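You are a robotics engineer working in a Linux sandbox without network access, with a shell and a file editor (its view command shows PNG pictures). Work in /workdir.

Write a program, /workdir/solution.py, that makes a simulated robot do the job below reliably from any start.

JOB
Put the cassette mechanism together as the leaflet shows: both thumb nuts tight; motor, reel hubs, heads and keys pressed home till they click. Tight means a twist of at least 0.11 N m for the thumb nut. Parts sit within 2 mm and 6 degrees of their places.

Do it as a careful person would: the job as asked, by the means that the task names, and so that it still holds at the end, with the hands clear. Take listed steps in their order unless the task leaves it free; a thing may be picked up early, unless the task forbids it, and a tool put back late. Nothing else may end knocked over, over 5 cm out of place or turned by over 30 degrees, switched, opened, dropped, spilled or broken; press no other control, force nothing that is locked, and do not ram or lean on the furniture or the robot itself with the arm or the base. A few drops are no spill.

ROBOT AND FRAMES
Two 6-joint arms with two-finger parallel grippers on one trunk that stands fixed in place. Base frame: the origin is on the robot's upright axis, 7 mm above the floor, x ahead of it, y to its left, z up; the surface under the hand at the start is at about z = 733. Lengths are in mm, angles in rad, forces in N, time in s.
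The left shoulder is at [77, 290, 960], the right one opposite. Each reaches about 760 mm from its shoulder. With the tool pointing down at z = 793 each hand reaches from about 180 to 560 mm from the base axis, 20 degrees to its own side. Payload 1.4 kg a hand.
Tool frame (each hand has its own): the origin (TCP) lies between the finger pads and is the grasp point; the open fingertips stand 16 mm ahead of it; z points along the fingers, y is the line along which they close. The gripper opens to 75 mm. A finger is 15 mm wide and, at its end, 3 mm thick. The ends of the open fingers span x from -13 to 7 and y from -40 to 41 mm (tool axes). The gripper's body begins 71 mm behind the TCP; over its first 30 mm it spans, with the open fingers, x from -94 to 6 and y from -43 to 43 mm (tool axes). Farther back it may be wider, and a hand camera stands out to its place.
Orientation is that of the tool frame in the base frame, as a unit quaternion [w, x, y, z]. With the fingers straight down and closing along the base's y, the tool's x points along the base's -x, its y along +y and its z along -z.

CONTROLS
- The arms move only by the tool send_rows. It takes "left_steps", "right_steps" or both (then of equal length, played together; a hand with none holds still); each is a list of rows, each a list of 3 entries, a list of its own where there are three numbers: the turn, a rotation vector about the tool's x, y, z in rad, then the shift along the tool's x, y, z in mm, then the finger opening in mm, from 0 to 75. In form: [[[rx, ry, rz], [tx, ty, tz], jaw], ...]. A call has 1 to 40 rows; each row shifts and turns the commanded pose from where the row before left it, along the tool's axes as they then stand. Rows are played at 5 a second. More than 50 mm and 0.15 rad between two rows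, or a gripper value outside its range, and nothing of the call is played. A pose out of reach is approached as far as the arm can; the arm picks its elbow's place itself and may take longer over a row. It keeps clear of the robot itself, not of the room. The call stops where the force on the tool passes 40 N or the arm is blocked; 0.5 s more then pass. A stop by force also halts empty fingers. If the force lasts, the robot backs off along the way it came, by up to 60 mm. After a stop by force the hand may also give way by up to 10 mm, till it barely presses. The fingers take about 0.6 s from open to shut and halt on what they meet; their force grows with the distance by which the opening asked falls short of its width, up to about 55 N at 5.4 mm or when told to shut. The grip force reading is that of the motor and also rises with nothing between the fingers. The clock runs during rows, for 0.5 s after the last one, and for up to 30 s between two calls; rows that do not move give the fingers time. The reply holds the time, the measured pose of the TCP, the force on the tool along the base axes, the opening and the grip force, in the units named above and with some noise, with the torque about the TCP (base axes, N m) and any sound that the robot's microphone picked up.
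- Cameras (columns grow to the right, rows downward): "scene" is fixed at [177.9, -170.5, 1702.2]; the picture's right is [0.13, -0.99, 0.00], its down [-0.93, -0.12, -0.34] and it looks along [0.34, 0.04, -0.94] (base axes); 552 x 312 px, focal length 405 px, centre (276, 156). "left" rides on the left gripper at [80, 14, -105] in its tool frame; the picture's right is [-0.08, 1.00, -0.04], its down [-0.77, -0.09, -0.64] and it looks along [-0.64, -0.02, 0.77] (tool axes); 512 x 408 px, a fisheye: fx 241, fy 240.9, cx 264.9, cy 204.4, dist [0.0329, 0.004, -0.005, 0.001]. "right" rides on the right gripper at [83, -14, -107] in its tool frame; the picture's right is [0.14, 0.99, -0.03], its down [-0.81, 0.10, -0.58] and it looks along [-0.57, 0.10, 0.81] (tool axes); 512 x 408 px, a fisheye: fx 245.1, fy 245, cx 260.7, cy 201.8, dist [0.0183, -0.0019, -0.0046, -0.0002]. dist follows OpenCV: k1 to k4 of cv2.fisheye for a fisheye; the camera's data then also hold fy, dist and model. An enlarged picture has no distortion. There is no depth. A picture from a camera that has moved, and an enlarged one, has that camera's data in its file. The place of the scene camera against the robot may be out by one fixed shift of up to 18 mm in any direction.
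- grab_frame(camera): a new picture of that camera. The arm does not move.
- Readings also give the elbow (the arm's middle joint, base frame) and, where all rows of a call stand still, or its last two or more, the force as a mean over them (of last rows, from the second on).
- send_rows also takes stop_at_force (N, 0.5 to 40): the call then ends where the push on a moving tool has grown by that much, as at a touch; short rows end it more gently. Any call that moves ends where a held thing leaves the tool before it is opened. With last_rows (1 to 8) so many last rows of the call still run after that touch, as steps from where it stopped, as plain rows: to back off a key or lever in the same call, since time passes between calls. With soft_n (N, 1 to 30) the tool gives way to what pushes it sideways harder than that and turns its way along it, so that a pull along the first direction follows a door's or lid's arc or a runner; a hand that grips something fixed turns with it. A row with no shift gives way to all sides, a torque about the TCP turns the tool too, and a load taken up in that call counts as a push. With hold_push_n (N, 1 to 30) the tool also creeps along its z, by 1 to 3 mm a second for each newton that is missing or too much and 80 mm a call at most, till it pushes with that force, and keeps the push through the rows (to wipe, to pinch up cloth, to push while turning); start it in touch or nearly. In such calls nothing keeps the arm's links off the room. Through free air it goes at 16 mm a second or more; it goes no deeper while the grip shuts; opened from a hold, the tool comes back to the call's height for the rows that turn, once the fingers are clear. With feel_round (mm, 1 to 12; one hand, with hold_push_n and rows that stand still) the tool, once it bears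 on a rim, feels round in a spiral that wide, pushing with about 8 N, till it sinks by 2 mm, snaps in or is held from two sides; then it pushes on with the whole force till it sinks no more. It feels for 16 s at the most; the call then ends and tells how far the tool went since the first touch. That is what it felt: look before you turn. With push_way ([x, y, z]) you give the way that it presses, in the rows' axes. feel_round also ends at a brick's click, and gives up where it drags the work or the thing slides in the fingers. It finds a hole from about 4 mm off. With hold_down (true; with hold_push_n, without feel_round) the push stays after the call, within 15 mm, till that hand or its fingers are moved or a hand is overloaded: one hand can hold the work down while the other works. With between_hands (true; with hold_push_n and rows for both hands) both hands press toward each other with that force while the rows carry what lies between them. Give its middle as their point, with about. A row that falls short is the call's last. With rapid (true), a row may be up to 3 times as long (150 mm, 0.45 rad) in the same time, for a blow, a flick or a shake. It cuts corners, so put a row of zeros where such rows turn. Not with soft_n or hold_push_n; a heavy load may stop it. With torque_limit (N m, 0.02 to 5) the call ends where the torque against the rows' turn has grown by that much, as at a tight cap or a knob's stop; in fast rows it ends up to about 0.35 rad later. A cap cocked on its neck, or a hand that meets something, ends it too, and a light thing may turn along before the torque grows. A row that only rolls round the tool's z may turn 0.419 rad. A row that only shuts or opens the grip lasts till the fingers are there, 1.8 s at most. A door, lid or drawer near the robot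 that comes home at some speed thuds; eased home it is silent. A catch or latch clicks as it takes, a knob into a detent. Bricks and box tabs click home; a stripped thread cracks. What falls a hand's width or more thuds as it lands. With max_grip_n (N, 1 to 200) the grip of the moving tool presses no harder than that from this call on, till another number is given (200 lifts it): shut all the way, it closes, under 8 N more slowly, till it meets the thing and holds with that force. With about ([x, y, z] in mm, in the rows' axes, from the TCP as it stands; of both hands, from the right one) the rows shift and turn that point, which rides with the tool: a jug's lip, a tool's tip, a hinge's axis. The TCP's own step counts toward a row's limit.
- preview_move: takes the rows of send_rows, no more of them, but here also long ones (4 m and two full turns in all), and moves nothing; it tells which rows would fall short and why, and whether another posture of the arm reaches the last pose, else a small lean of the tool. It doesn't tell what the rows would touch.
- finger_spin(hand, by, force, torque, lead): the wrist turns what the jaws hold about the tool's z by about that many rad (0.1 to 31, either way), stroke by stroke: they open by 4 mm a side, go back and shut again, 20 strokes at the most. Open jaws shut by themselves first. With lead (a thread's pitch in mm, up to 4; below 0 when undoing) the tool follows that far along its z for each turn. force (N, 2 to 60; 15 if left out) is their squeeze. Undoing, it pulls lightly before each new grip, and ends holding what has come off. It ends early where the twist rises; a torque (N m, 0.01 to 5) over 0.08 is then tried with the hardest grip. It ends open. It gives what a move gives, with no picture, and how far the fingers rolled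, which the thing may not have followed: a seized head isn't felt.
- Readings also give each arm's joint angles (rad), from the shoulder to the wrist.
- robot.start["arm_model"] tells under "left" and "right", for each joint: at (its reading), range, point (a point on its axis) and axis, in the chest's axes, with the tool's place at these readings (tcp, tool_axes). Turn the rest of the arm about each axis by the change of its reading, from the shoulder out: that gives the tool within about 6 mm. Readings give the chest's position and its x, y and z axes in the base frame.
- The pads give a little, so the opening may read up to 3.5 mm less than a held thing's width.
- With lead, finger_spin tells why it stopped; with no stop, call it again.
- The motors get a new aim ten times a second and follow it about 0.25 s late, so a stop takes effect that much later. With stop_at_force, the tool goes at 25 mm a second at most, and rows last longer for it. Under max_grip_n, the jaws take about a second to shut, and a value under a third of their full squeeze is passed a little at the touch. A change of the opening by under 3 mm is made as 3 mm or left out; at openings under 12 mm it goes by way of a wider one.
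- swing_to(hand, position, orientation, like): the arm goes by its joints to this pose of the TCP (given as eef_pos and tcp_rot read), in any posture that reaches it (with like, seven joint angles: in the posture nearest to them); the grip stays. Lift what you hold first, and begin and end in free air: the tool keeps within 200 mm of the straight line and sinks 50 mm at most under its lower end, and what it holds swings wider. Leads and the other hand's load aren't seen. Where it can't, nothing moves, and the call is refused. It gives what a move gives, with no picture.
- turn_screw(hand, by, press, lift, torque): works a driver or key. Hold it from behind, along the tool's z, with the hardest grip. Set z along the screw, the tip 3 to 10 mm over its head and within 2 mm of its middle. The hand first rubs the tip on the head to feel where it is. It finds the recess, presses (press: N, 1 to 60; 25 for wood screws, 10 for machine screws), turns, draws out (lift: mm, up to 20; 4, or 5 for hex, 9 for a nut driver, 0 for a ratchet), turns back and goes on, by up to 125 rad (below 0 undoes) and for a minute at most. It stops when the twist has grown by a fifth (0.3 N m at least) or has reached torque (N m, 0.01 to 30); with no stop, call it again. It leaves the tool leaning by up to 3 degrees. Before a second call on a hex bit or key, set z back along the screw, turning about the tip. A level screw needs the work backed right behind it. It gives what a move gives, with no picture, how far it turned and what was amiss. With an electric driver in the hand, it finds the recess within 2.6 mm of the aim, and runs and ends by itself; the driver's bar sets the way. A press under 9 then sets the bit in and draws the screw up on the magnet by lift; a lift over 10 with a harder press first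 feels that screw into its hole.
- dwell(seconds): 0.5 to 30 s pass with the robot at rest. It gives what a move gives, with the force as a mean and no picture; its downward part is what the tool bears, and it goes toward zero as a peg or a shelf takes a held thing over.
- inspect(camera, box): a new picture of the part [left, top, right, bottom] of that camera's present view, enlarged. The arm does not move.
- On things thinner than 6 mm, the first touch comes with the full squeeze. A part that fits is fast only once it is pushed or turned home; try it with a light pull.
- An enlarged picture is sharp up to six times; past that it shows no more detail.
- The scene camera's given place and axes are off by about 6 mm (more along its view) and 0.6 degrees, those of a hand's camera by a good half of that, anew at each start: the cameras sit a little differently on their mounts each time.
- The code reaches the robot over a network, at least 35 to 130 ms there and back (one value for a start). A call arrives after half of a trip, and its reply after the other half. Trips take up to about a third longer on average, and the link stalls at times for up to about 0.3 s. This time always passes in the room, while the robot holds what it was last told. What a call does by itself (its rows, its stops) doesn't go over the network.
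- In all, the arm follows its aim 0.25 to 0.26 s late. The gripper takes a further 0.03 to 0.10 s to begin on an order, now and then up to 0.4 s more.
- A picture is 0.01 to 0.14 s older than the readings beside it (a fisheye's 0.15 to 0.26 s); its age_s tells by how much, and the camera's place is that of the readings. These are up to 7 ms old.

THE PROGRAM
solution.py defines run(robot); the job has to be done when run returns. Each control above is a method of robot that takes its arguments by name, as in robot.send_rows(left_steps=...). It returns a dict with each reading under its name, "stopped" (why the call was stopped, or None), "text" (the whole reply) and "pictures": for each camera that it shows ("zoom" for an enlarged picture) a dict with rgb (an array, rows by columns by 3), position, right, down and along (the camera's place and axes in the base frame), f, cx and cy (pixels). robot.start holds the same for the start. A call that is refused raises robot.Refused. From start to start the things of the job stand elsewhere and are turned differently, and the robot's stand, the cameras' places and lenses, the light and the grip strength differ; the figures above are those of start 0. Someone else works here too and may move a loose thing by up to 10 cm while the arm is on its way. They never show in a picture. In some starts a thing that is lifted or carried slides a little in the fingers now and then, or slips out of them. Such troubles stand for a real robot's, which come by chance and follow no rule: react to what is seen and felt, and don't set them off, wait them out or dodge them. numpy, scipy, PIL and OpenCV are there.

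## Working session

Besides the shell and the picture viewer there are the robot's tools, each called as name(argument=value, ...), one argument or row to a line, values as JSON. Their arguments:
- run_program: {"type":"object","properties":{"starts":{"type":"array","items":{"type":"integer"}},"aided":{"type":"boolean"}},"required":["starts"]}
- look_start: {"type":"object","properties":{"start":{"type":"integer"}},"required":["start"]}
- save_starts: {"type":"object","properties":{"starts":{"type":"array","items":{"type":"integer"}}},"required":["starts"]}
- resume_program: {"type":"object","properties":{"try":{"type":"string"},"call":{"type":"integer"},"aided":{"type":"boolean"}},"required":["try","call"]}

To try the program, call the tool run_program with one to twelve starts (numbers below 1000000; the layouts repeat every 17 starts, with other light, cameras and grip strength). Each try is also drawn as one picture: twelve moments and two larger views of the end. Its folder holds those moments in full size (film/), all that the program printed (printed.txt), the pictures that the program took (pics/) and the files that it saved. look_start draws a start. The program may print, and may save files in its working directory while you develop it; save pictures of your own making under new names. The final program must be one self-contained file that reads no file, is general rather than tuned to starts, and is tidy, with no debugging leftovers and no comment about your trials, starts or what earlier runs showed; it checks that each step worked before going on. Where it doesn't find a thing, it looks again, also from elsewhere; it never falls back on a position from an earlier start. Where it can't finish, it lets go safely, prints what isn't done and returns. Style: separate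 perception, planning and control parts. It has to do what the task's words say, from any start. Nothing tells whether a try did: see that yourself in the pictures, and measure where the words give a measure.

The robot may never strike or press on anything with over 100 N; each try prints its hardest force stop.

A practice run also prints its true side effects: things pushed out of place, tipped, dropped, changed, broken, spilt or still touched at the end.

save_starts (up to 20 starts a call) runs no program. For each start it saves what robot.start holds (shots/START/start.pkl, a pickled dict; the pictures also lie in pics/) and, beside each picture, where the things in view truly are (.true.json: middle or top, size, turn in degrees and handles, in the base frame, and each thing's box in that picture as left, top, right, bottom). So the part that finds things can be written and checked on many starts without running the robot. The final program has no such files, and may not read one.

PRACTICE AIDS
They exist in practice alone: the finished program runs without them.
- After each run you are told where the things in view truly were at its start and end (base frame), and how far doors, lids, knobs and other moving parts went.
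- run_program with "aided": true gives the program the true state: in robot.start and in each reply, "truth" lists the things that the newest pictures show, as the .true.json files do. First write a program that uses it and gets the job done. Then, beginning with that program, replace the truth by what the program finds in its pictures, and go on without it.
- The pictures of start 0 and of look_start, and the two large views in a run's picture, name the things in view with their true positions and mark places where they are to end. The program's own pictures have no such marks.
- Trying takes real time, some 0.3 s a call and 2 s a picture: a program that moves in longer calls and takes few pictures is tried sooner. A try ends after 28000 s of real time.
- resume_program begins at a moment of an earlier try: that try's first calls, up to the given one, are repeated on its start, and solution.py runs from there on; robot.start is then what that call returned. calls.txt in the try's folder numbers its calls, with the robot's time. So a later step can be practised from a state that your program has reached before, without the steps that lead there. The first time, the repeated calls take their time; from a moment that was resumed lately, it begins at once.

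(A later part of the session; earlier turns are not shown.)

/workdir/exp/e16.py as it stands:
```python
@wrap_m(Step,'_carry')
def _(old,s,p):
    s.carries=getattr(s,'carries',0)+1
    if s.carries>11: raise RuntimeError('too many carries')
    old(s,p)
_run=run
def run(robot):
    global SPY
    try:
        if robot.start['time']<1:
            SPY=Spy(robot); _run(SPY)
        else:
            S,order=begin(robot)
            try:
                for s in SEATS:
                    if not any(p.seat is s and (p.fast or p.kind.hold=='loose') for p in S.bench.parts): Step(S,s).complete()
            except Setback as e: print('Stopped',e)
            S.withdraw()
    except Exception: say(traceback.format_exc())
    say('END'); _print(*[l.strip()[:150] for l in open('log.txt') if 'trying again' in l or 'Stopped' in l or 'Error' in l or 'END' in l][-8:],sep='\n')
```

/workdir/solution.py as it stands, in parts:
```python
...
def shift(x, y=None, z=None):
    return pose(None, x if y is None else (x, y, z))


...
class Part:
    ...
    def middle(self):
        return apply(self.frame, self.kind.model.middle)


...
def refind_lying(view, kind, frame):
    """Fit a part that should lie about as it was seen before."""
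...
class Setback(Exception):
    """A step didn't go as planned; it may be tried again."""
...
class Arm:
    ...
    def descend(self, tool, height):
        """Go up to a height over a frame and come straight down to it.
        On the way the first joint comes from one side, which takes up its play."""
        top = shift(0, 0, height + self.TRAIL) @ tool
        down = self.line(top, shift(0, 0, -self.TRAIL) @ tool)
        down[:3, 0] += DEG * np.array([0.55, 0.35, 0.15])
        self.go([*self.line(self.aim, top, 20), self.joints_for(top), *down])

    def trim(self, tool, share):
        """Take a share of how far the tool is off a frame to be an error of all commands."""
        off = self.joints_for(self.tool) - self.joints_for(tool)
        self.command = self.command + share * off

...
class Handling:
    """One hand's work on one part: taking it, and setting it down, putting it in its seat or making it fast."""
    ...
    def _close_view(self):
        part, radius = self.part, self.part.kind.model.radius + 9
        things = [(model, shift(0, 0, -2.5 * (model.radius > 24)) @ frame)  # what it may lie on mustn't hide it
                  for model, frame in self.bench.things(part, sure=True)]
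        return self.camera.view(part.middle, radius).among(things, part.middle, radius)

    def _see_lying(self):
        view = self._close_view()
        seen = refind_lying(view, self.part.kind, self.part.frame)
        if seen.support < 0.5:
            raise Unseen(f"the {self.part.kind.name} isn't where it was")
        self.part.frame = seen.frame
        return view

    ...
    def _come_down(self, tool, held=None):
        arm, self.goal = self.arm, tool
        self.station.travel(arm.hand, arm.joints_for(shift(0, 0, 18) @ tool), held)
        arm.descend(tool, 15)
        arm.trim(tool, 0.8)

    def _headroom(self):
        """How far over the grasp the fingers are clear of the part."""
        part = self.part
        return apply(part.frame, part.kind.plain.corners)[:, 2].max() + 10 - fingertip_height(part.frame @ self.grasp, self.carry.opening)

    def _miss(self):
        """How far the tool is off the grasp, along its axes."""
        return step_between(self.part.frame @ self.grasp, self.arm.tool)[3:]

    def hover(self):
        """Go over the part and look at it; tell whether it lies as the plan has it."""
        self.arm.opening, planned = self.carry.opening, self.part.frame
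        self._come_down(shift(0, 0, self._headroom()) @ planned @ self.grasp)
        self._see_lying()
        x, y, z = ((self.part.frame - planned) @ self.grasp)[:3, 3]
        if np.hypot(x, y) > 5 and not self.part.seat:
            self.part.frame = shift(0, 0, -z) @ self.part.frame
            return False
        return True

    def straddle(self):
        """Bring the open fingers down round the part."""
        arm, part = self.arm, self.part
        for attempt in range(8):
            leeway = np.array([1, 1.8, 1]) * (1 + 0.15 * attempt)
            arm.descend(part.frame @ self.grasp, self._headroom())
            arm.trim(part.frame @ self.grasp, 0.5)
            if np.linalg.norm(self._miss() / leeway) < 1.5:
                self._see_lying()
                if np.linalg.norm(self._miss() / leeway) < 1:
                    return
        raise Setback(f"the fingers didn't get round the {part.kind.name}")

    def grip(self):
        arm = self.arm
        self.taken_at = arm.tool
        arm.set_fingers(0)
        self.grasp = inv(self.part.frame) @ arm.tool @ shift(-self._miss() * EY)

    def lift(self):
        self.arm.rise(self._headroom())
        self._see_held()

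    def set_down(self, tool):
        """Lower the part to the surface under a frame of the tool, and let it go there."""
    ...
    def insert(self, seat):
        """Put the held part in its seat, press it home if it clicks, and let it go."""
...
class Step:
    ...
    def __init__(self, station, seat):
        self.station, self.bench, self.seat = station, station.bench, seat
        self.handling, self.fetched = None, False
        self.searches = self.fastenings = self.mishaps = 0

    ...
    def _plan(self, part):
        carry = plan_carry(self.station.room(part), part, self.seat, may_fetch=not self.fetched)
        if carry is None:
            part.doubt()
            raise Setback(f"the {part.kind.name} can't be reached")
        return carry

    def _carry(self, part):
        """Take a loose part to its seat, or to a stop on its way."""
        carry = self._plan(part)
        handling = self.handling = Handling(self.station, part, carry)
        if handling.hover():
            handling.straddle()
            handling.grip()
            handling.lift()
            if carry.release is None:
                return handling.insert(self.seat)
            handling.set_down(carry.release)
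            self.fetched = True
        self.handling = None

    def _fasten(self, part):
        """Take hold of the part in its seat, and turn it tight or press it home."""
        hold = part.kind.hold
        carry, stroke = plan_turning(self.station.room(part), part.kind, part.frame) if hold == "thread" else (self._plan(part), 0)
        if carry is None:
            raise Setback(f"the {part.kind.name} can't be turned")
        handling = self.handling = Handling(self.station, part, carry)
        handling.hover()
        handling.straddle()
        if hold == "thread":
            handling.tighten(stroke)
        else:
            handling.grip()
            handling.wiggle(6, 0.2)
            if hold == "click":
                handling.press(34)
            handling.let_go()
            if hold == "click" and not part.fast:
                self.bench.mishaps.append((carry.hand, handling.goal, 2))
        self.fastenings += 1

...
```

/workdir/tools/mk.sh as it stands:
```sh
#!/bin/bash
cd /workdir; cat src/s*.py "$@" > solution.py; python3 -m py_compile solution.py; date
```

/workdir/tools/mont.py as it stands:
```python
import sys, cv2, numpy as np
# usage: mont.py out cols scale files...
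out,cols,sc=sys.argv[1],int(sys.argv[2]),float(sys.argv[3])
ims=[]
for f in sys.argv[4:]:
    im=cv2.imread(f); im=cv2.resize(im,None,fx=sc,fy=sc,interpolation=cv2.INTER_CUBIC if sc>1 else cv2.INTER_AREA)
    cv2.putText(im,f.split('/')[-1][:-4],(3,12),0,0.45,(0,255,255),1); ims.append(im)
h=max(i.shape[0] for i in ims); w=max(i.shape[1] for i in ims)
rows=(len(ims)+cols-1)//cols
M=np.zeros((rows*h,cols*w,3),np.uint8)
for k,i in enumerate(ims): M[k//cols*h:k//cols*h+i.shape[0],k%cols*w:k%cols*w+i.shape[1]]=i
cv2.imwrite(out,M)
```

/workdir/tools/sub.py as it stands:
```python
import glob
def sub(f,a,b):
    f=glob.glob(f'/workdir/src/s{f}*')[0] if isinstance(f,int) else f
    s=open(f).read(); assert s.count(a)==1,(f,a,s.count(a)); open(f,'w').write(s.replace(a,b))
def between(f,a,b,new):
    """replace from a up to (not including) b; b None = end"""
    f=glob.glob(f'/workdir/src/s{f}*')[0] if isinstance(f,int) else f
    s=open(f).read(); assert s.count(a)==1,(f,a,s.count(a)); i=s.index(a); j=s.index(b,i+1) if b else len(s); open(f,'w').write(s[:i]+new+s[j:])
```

View /workdir/runs/036_start68/film.png

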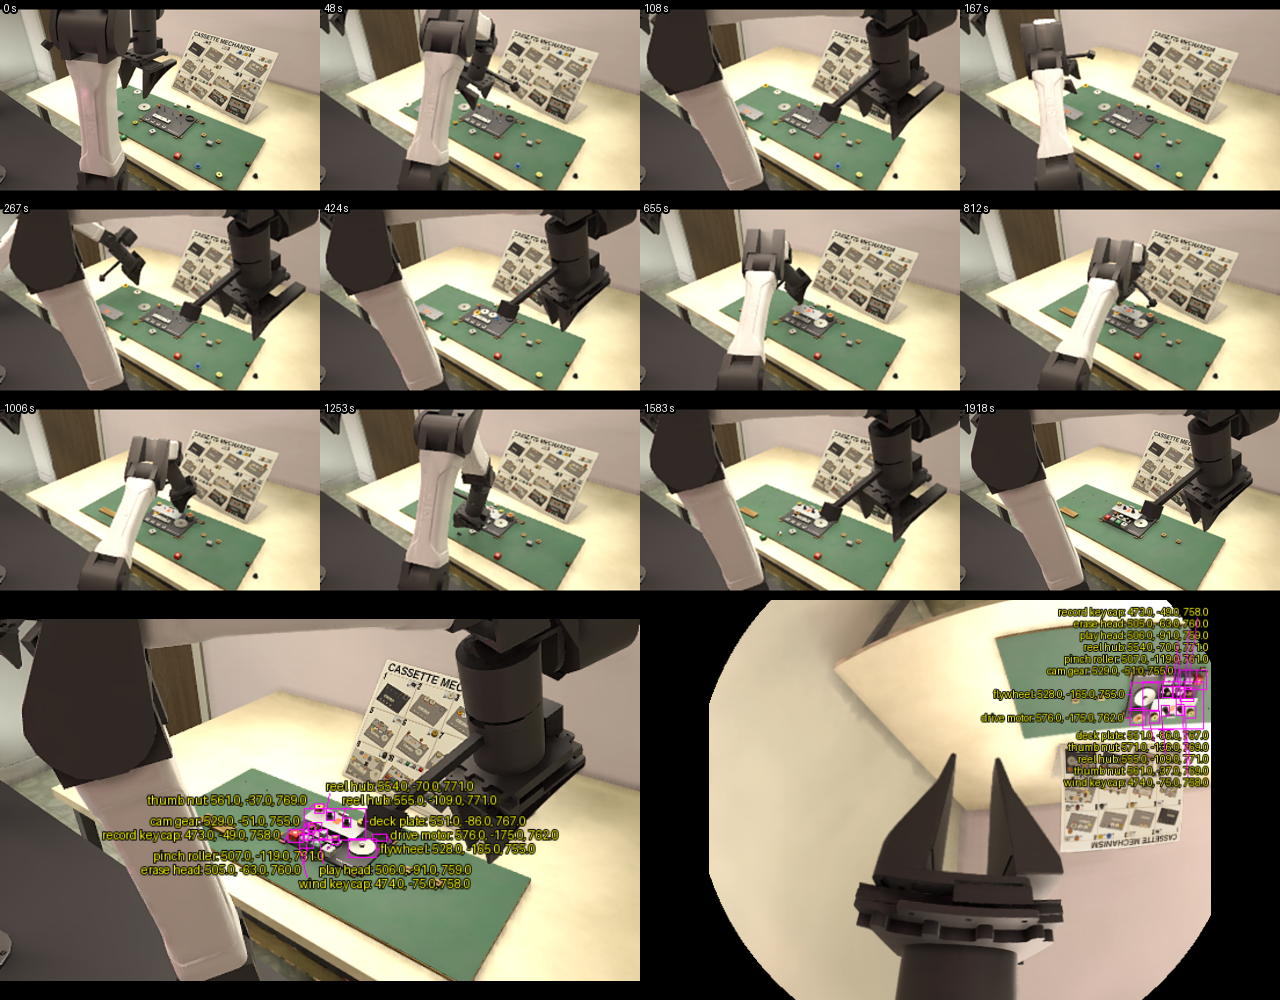

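```bash
cd /workdir && for s in 68 66 71; do echo "== $s"; grep -B7 -A3 "trying again" runs/036_start$s/log.txt | grep -v "pinch roller\|FETCH\|out of reach" | cut -c1-170; done | head -120
```

```text
== 68
reel hub: fitted
#626 t=1185 cpu=160 ===== 10 reel hub
#628 t=1189 cpu=162   spot [393. -80. 745.] reel hub 0.7 up [-0.96 -0.06 -0.28] (array([-0.7 ,  0.17, -2.09]), 106)
#628 t=1189 cpu=178 PLAN reel hub [389.91 -73.28 746.89] ('right', np.float64(15.9), np.float64(25.9), 'cost', np.float64(6.8), 'tilt', 47, (array([ 446., -377.,  757.]),
#631 t=1215 cpu=178    lying 0.82 [ 1.  -1.4 -0.5] [0. 0. 0.]
#632 t=1218 cpu=178    desc [ 0.5  0.2 -0.7] Fz 0.4
#633 t=1218 cpu=178    lying 0.48 [-0.3  0.5  1.4] [-0.  3. -1.]
reel hub: the reel hub isn't where it was; trying again
#636 t=1223 cpu=181   spot [393. -81. 744.] reel hub 0.61 up [-0.96 -0.08 -0.29] (array([ 0.2 , -0.13, -2.07]), 106)
#638 t=1230 cpu=183   spot [393. -81. 744.] reel hub 0.7 up [-0.61  0.74 -0.28] (array([ 0.27,  0.45, -2.05]), 106)
#638 t=1230 cpu=201 PLAN reel hub [390.89 -72.99 746.93] ('right', np.float64(15.9), np.float64(25.9), 'cost', np.float64(6.0), 'tilt', -17, (array([407.,   6., 756.]), 5
--
#738 t=1442 cpu=249    lying 0.52 [-7.4  1.7  9.8] [0. 4. 0.]
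#739 t=1445 cpu=249    desc [-12.1  -6.6  21.3] Fz -0.2
#740 t=1448 cpu=249    desc [-13.   -5.5  20.2] Fz 0.9
#741 t=1451 cpu=249    desc [-11.7  -5.3  20. ] Fz 1.4
#742 t=1454 cpu=249    desc [-14.   -4.5  21.8] Fz -0.3
#743 t=1457 cpu=249    desc [-13.8  -5.7  21.8] Fz 0.5
#744 t=1460 cpu=249    desc [-13.7  -5.4  21. ] Fz 0.3
play head: the fingers didn't get round the play head; trying again
#747 t=1465 cpu=250   spot [635. -75. 741.] play head 0.83 up [-0.    1.    0.01] (array([ 0.95,  0.3 , -2.45]), 90)
#747 t=1465 cpu=271 PLAN play head [625.08 -79.5  744.51] ('right', np.float64(16.8), np.float64(26.8), 'cost', np.float64(7.2), 'tilt', 30, (array([386., -73., 757.]), 3
#750 t=1491 cpu=271    lying 0.76 [ 0.1  0.1 -1.4] [ 1.  0. -0.]
#751 t=1495 cpu=271    desc [0.6 1.7 4.6] Fz -0.5
#752 t=1498 cpu=271    desc [-0.6  0.5  1.1] Fz 0.9
#753 t=1498 cpu=271    lying 0.55 [0.2 0.7 0.5] [ 0. -0.  0.]
#754 t=1502 cpu=271    desc [ 0.4 -0.1  1.7] Fz 1.2
#755 t=1502 cpu=271    lying 0.48 [-8.6  0.4 11.2] [4. 3. 3.]
play head: the play head isn't where it was; trying again
#758 t=1506 cpu=272   spot [624. -76. 745.] play head 0.84 up [-0.    1.    0.01] (array([ 0.7 ,  0.62, -2.48]), 90)
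#758 t=1506 cpu=293 PLAN play head [624.82 -79.18 744.47] ('right', np.float64(16.8), np.float64(26.8), 'cost', np.float64(9.2), 'tilt', 30, (array([386., -73., 757.]), 3
== 66
#90 t=187 cpu=45 tile 22
#93 t=193 cpu=45 tile 29
#94 t=193 cpu=47   spot [523. 345. 757.] flywheel 0.87 up [-0.23 -0.02  0.97] (array([-3.14,  0.82,  0.36]), 13)
#94 t=193 cpu=47 ===== 0 reel gear
#96 t=199 cpu=48   spot [436. 300. 760.] reel gear 0.86 up [-0.  0.  1.] (array([0.18, 2.45, 0.18]), 0)
#96 t=199 cpu=48 PLAN reel gear [434.16 302.47 753.9 ] ('left', np.float64(10.5), np.float64(20.5), 'cost', np.float64(2.5), 'tilt', 7, None)
#99 t=205 cpu=48    lying 0.04 [-14.9  -6.5   0.7] [ 0. -0. -0.]
reel gear: the reel gear isn't where it was; trying again
#102 t=210 cpu=49   spot [375. 340. 760.] reel gear 0.82 up [-0.  0.  1.] (array([-1.29,  1.74,  0.17]), 0)
#102 t=210 cpu=49 PLAN reel gear [371.68 341.76 753.9 ] ('left', np.float64(10.5), np.float64(20.5), 'cost', np.float64(2.5), 'tilt', 7, None)
#105 t=215 cpu=49    lying 0.84 [-0.8  1.2  0.6] [ 0.  0. -0.]
--
#690 t=1384 cpu=129    desc [ 0.  -0.7  6.2] Fz 3.5
#691 t=1388 cpu=129    desc [-0.5 -0.2  5.4] Fz 6.3
#692 t=1391 cpu=129    desc [-0.1 -0.6  5.8] Fz 6.6
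#693 t=1395 cpu=129    desc [ 1.1 -0.6  5.6] Fz 6.5
#694 t=1398 cpu=129    desc [0.  0.1 5.4] Fz 7.3
#695 t=1402 cpu=129    desc [ 2.9  0.3 -3. ] Fz 4.9
#696 t=1406 cpu=129    desc [ 3.   1.1 -2.8] Fz 4.0
reel hub: the fingers didn't get round the reel hub; trying again
#697 t=1408 cpu=129 PLAN reel hub [ 376.42 -261.63  753.99] ('right', np.float64(9.9), np.float64(19.9), 'cost', np.float64(1.7), 'tilt', 1, None)
#700 t=1414 cpu=129    lying 0.68 [ 1.1 -0.4 -0.3] [-1.  0. -0.]
#701 t=1417 cpu=129    desc [-0.4 -0.9 -1.9] Fz 0.2
--
#848 t=1733 cpu=215    lying 0.72 [ 0.2 -0.2 -1.2] [ 0.  0. -0.]
#849 t=1737 cpu=215    desc [ 0.5 -0.5  1.8] Fz 0.8
#850 t=1740 cpu=215    desc [ 1.  -0.4  1.8] Fz 1.2
#851 t=1743 cpu=215    desc [-0.2 -0.3  1.6] Fz 0.3
#852 t=1743 cpu=216    lying 0.59 [ 0.3 -2.1  0.4] [-1.  0. -1.]
#853 t=1747 cpu=216    desc [1.2 0.6 1.1] Fz 0.4
#854 t=1747 cpu=216    lying 0.34 [ 0.3 -0.1 -0.5] [-0. -0. -0.]
play head: the play head isn't where it was; trying again
#857 t=1751 cpu=216   spot [572.   2. 751.] play head 0.7 up [-0.01  1.    0.  ] (array([ 3.14, -0.27,  0.14]), 90)
#857 t=1751 cpu=238 PLAN play head [571.25  -1.01 751.1 ] ('left', np.float64(17.2), np.float64(21.7), 'cost', np.float64(7.0), 'tilt', 38, (array([416., 170., 772.]), 30
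#861 t=1786 cpu=238    lying 0.76 [ 1.  -0.  -0.8] [ 0.  1. -0.]
== 71
#313 t=538 cpu=94    lying 0.89 [ 0.1 -0.7  0.6] [-0. -2.  0.]
#314 t=538 cpu=95    seat 0.84 ch [ 0.3 -0.5  0.2] OFF [-0.25  0.49 -0.8 ] [ 1.9 -0.  -0.1]
#314 t=538 cpu=95    CHECK proud -0.45 fast False truth [[389.0, -142.0, 764.0]]
deck plate: fitted
#314 t=538 cpu=95 ===== 7 thumb nut
#314 t=538 cpu=95 PLAN thumb nut [357.11 -38.1  739.4 ] ('right', np.float64(18.0), np.float64(28.0), 'cost', np.float64(1.5), 'tilt', 8, None)
#317 t=546 cpu=95    lying 0.09 [18.2  7.7 -0. ] [ 0. -0. -0.]
thumb nut: the thumb nut isn't where it was; trying again
#320 t=553 cpu=96   spot [ 280. -514.  737.] thumb nut 0.76 up [-0.01 -0.    1.  ] (array([-0.61, -2.1 ,  0.6 ]), 0)
#320 t=553 cpu=96 PLAN thumb nut [ 280.35 -515.11  731.01] ('right', np.float64(18.0), np.float64(28.0), 'cost', np.float64(1.5), 'tilt', 0, None)
#323 t=560 cpu=96    lying 0.81 [-0.5  0.6 -0.8] [ 0.  0. -0.]
--
#856 t=1683 cpu=205    seat 0.48 ch [-0.6 -0.5 -0.7] OFF [ 1.28 -0.07  0.93] [ 1.4 -1.3  0.5]
#856 t=1683 cpu=205    CHECK proud 0.56 fast True truth [[345.0, -136.0, 757.0]]
play head: fitted
--
#891 t=1929 cpu=378    sink [ 0.2  0.3 -4.5] F [-1.8  0.6  4.9]
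#893 t=1932 cpu=378    fingers 17.4 -> 17.8 [-0.2 -0.4  0.1]
#899 t=1968 cpu=400    lying 0.92 [-1.4  0.9  0.4] [0. 0. 0.]
#900 t=1972 cpu=400    desc [ 0.7 -0.3 -1. ] Fz 1.0
#901 t=1972 cpu=400    lying 0.3 [ 41.4  -2.8 -58.3] [-10.   2.  -8.]
#909 t=2014 cpu=430    lying 0.83 [ 0.4  0.9 -0.9] [ 0. -0. -0.]
```

```bash
cd /workdir && awk '/===== 9/,/===== 11/' runs/036_start66/log.txt | cut -c1-170 | head -70; ls runs/036_start66/ov | grep -E "^06[89]|^070"; python3 tools/mont.py /tmp/m.png 3 0.8 $(ls runs/036_start66/ov/* | grep -E "/068[5-9]|/070[0-3]")
```

```text
#685 t=1350 cpu=108 ===== 9 reel hub
#685 t=1350 cpu=128 PLAN reel hub [ 601.94 -260.28  753.56] ('right', np.float64(16.3), np.float64(20.8), 'cost', np.float64(7.2), 'tilt', 14, (array([324., -76., 783.]),
#688 t=1377 cpu=129    lying 0.74 [-4.4 -2.8 -0.2] [-0. -0. -0.]
#689 t=1381 cpu=129    desc [-2.  -0.7  5.9] Fz 3.5
#690 t=1384 cpu=129    desc [ 0.  -0.7  6.2] Fz 3.5
#691 t=1388 cpu=129    desc [-0.5 -0.2  5.4] Fz 6.3
#692 t=1391 cpu=129    desc [-0.1 -0.6  5.8] Fz 6.6
#693 t=1395 cpu=129    desc [ 1.1 -0.6  5.6] Fz 6.5
#694 t=1398 cpu=129    desc [0.  0.1 5.4] Fz 7.3
#695 t=1402 cpu=129    desc [ 2.9  0.3 -3. ] Fz 4.9
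#696 t=1406 cpu=129    desc [ 3.   1.1 -2.8] Fz 4.0
reel hub: the fingers didn't get round the reel hub; trying again
#697 t=1408 cpu=129 PLAN reel hub [ 376.42 -261.63  753.99] ('right', np.float64(9.9), np.float64(19.9), 'cost', np.float64(1.7), 'tilt', 1, None)
#700 t=1414 cpu=129    lying 0.68 [ 1.1 -0.4 -0.3] [-1.  0. -0.]
#701 t=1417 cpu=129    desc [-0.4 -0.9 -1.9] Fz 0.2
#702 t=1420 cpu=129    desc [-0.9 -0.7 -1.5] Fz 1.0
#703 t=1420 cpu=129    lying 0.66 [ 0.3  0.2 -0.1] [-0. -0.  0.]
#704 t=1424 cpu=129    desc [ 0.9 -0.7  0.7] Fz 0.4
#705 t=1424 cpu=129    lying 0.66 [ 0.2  0.1 -0.2] [-0. -0.  0.]
#706 t=1428 cpu=129    desc [ 0.3 -0.7  0.3] Fz 1.3
#707 t=1428 cpu=130    lying 0.67 [-0.5 -0.5 -0.1] [ 0. -0. -0.]
#708 t=1429 cpu=130    fingers 0 -> 8.3 [-0.6  0.4 -0.7]
#708 t=1429 cpu=130    nearness 0 grip 52.7
#710 t=1431 cpu=130    held 0.67 [ 0.5 -0.1  0.2] [-0.  0.  0.]
#714 t=1440 cpu=131    seat 0.69 ch [-3.  -0.1 -0. ] OFF [-3.61 -3.85 14.24] [-0.3 -1.6  0.3]
#715 t=1443 cpu=131    desc [-0.4  1.   3.4] Fz 0.2
#716 t=1445 cpu=131    desc [0.6 0.6 3.3] Fz 0.3
#717 t=1448 cpu=131    desc [ 0.6 -0.5 -0.3] Fz 0.1
#718 t=1449 cpu=131    sink [ 0.1 -0.2 -6.7] F [0.7 0.3 1. ]
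#720 t=1449 cpu=131    seat 0.71 ch [ 0.   0.5 -0.4] OFF [0.46 0.18 4.11] [0.7 0.9 0.2]
   #721 REPLY None ['heard: snap']
#724 t=1454 cpu=131    fingers 20.8 -> 20.3 [-0.   0.5  0.3]
#726 t=1456 cpu=132    lying 0.6 [ 3.7 -2.7 -0.6] [ 0. -1. -0.]
#727 t=1456 cpu=132    seat 0.69 ch [-3.5 -0.6 -0.3] OFF [0.95 0.4  0.93] [-0.6 -0.1 -0.1]
#727 t=1456 cpu=132    CHECK proud None fast True truth [[459.0, 49.0, 784.0]]
reel hub: fitted
#727 t=1456 cpu=132 ===== 10 reel hub
#729 t=1461 cpu=136   spot [ 612. -256.  753.] reel hub 0.72 up [-0.95  0.12 -0.28] (array([ 1.13, -1.61,  0.52]), 106)
#729 t=1461 cpu=136 PLAN reel hub [ 601.68 -258.81  753.56] None
#729 t=1461 cpu=138 FETCH ('right', np.float32(18.1), np.float64(0.5), array([-17.,   0., -41.]))
#732 t=1472 cpu=138    lying 0.6 [-0.5 -0.6 -0.7] [-0.  0. -0.]
#733 t=1476 cpu=138    desc [ 1.3 -1.4  1. ] Fz 0.2
#734 t=1480 cpu=138    desc [ 0.3 -0.7 -0. ] Fz 0.4
#735 t=1480 cpu=139    lying 0.55 [0.  0.9 0.4] [-0. -0. -0.]
#736 t=1481 cpu=139    fingers 0 -> 16.4 [ 0.4 -0.1 -0.2]
#736 t=1481 cpu=139    nearness 0 grip 53.2
#738 t=1483 cpu=139    held 0.67 [-0.6  0.7 -1.5] [ 8.  3. -1.]
#741 t=1490 cpu=139    sink [ 0.1 -0.  -5.4] F [-1.6 -0.1  5.6]
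#743 t=1492 cpu=139    fingers 22.9 -> 23.4 [-0.5 -1.1 -0.2]
#746 t=1496 cpu=141   spot [ 408. -143.  760.] reel hub 0.73 up [-0.95  0.09 -0.28] (array([ 1.25, -1.01,  1.13]), 106)
#746 t=1496 cpu=162 PLAN reel hub [ 400.73 -146.21  762.15] ('right', np.float64(16.3), np.float64(26.3), 'cost', np.float64(5.9), 'tilt', -17, (array([ 505., -271.,  771
#749 t=1525 cpu=162    lying 0.68 [ 1.7 -0.5  0. ] [0. 1. 0.]
#750 t=1529 cpu=162    desc [ 1.2  0.9 -0.3] Fz 2.9
#751 t=1529 cpu=162    lying 0.56 [-0.3  0.5 -0. ] [ 0.  0. -0.]
#752 t=1533 cpu=162    desc [0.8 1.  0.7] Fz 1.9
#753 t=1533 cpu=162    lying 0.59 [0.1 0.5 0.3] [-0.  0. -0.]
#754 t=1536 cpu=162    desc [ 0.2 -0.2 -0.1] Fz 2.7
#755 t=1536 cpu=162    lying 0.55 [-0.1 -0.1  0.3] [-0.  0.  0.]
#756 t=1538 cpu=162    fingers 0 -> 14.3 [ 0.2 -0.4 -0.2]
#756 t=1538 cpu=162    nearness 0 grip 53.4
#758 t=1540 cpu=163    held 0.68 [-0.1 -0.  -1.4] [-0.  2.  0.]
#761 t=1548 cpu=163    sink [ 3.4 -0.2 -4.1] F [-1.   0.6  2.3]
#763 t=1550 cpu=163    fingers 20.8 -> 21.3 [ 0.1 -0.1  0. ]
#766 t=1555 cpu=164   spot [ 517. -263.  761.] reel hub 0.68 up [ 0.   -0.01  1.  ] (array([ 1.09, -0.74,  0.16]), 0)
#766 t=1555 cpu=165 PLAN reel hub [ 513.14 -267.75  753.99] ('right', np.float64(9.9), np.float64(19.9), 'cost', np.float64(1.8), 'tilt', 0, None)
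#769 t=1565 cpu=165    lying 0.6 [ 1.5  0.4 -1.1] [0. 0. 0.]
#770 t=1569 cpu=165    desc [-0.2 -0.7  0.9] Fz 0.5
#771 t=1569 cpu=165    lying 0.62 [-1.  -0.4 -0.3] [-0. -0. -0.]
#772 t=1570 cpu=165    fingers 0 -> 8.6 [-0.7  0.4 -1.5]
#772 t=1570 cpu=165    nearness 0 grip 53.1
0684_lying.jpg
0685_seat.jpg
0688_lying.jpg
0700_lying.jpg
0703_lying.jpg
0705_lying.jpg
0707_lying.jpg
```

View /tmp/m.png

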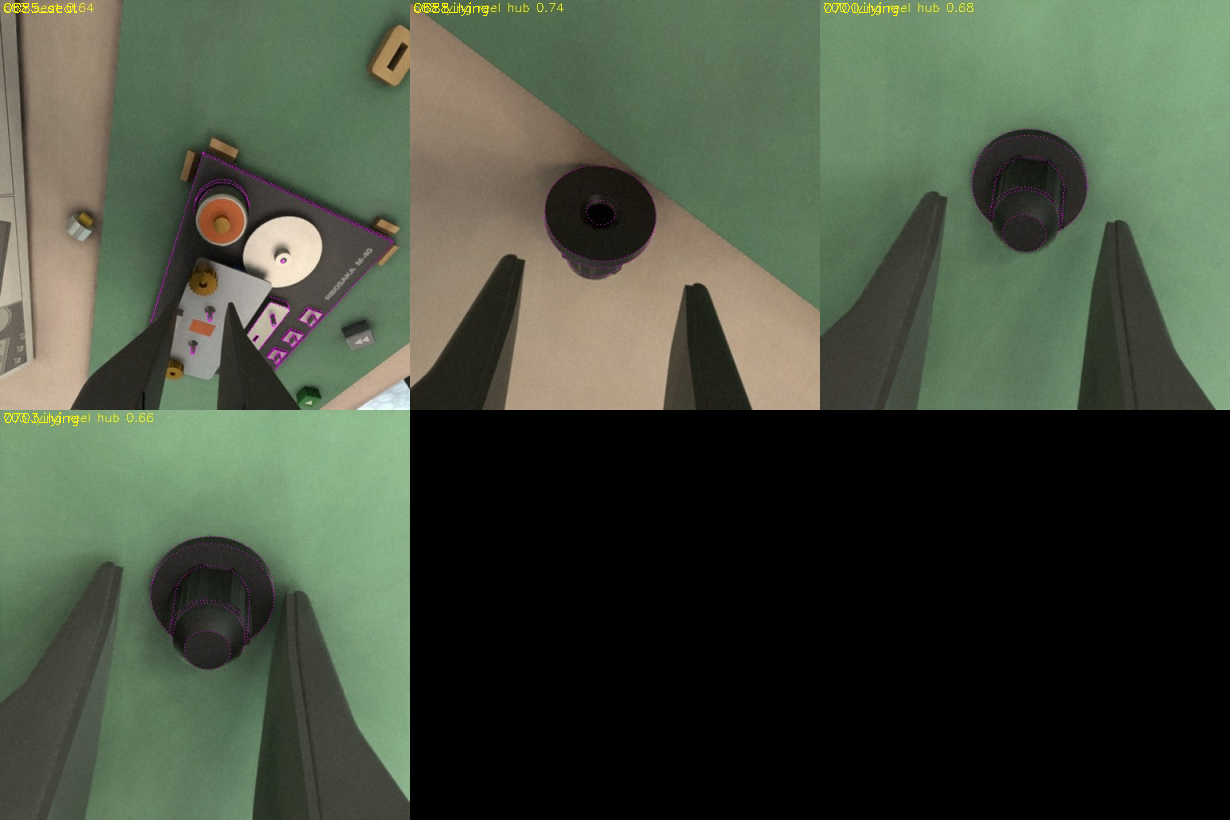

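```bash
cd /workdir && python3 - <<'E'
import sys,re; sys.path.insert(0,'tools')
from sub import *
sub(85,'''    def _see_lying(self):
        view = self._close_view()
        seen = refind_lying(view, self.part.kind, self.part.frame)
        if seen.support < 0.5:
''','''    def _see_lying(self, within=np.inf):
        view = self._close_view()
        seen = refind_lying(view, self.part.kind, self.part.frame)
        if seen.support < 0.5 or np.linalg.norm((seen.frame - self.part.frame)[:3, 3]) > within:
''')
between(85,'    def hover(self):','    def grip(self):','''    def hover(self):
        """Go over the part and look at it; tell how far it lies beside where the plan has it."""
        self.arm.opening, planned = self.carry.opening, self.part.frame
        self._come_down(shift(0, 0, self._headroom()) @ planned @ self.grasp)
        self._see_lying()
        return np.linalg.norm(((self.part.frame - planned) @ self.grasp)[:2, 3])

    def straddle(self):
        """Bring the open fingers down round the part."""
        arm, part, blocked = self.arm, self.part, 0
        for attempt in range(8):
            tool, leeway = part.frame @ self.grasp, np.array([1, 1.8, 1]) * (1 + 0.15 * attempt)
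            arm.descend(tool, self._headroom())
            blocked += arm.tool[2, 3] > tool[2, 3] + 4.5
            if blocked == 3:
                break
            arm.trim(tool, 0.5)
            if np.linalg.norm(self._miss() / leeway) < 1.5:
                self._see_lying(within=8)
                if np.linalg.norm(self._miss() / leeway) < 1:
                    return
        raise Setback(f"the fingers didn't get round the {part.kind.name}")

''')
between(90,'        carry = self._plan(part)\n        handling = self.handling = Handling(self.station, part, carry)\n        if handling.hover():','    def _fasten','''        carry, height = self._plan(part), part.middle[2]
        handling = self.handling = Handling(self.station, part, carry)
        if handling.hover() > 5 + 4 * self.replans:  # far out, the two hands may not agree on where it lies
            part.frame = shift(0, 0, height - part.middle[2]) @ part.frame
            self.replans += 1
        else:
            self.replans = 0
            handling.straddle()
            handling.grip()
            handling.lift()
            if carry.release is None:
                return handling.insert(self.seat)
            handling.set_down(carry.release)
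            self.fetched = True
        self.handling = None

''')
sub(90,'self.searches = self.fastenings = self.mishaps = 0','self.searches = self.replans = self.fastenings = self.mishaps = 0')
E
tools/mk.sh exp/dbg.py exp/e16.py && python3 -c "
import py_compile; py_compile.compile('solution.py',doraise=True)"; sed -n 56,80p src/s90*.py
```

```text
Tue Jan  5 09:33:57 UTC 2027
        return carry

    def _carry(self, part):
        """Take a loose part to its seat, or to a stop on its way."""
        carry, height = self._plan(part), part.middle[2]
        handling = self.handling = Handling(self.station, part, carry)
        if handling.hover() > 5 + 4 * self.replans:  # far out, the two hands may not agree on where it lies
            part.frame = shift(0, 0, height - part.middle[2]) @ part.frame
            self.replans += 1
        else:
            self.replans = 0
            handling.straddle()
            handling.grip()
            handling.lift()
            if carry.release is None:
                return handling.insert(self.seat)
            handling.set_down(carry.release)
            self.fetched = True
        self.handling = None

    def _fasten(self, part):
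        """Take hold of the part in its seat, and turn it tight or press it home."""
        hold = part.kind.hold
        carry, stroke = plan_turning(self.station.room(part), part.kind, part.frame) if hold == "thread" else (self._plan(part), 0)
        if carry is None:
```

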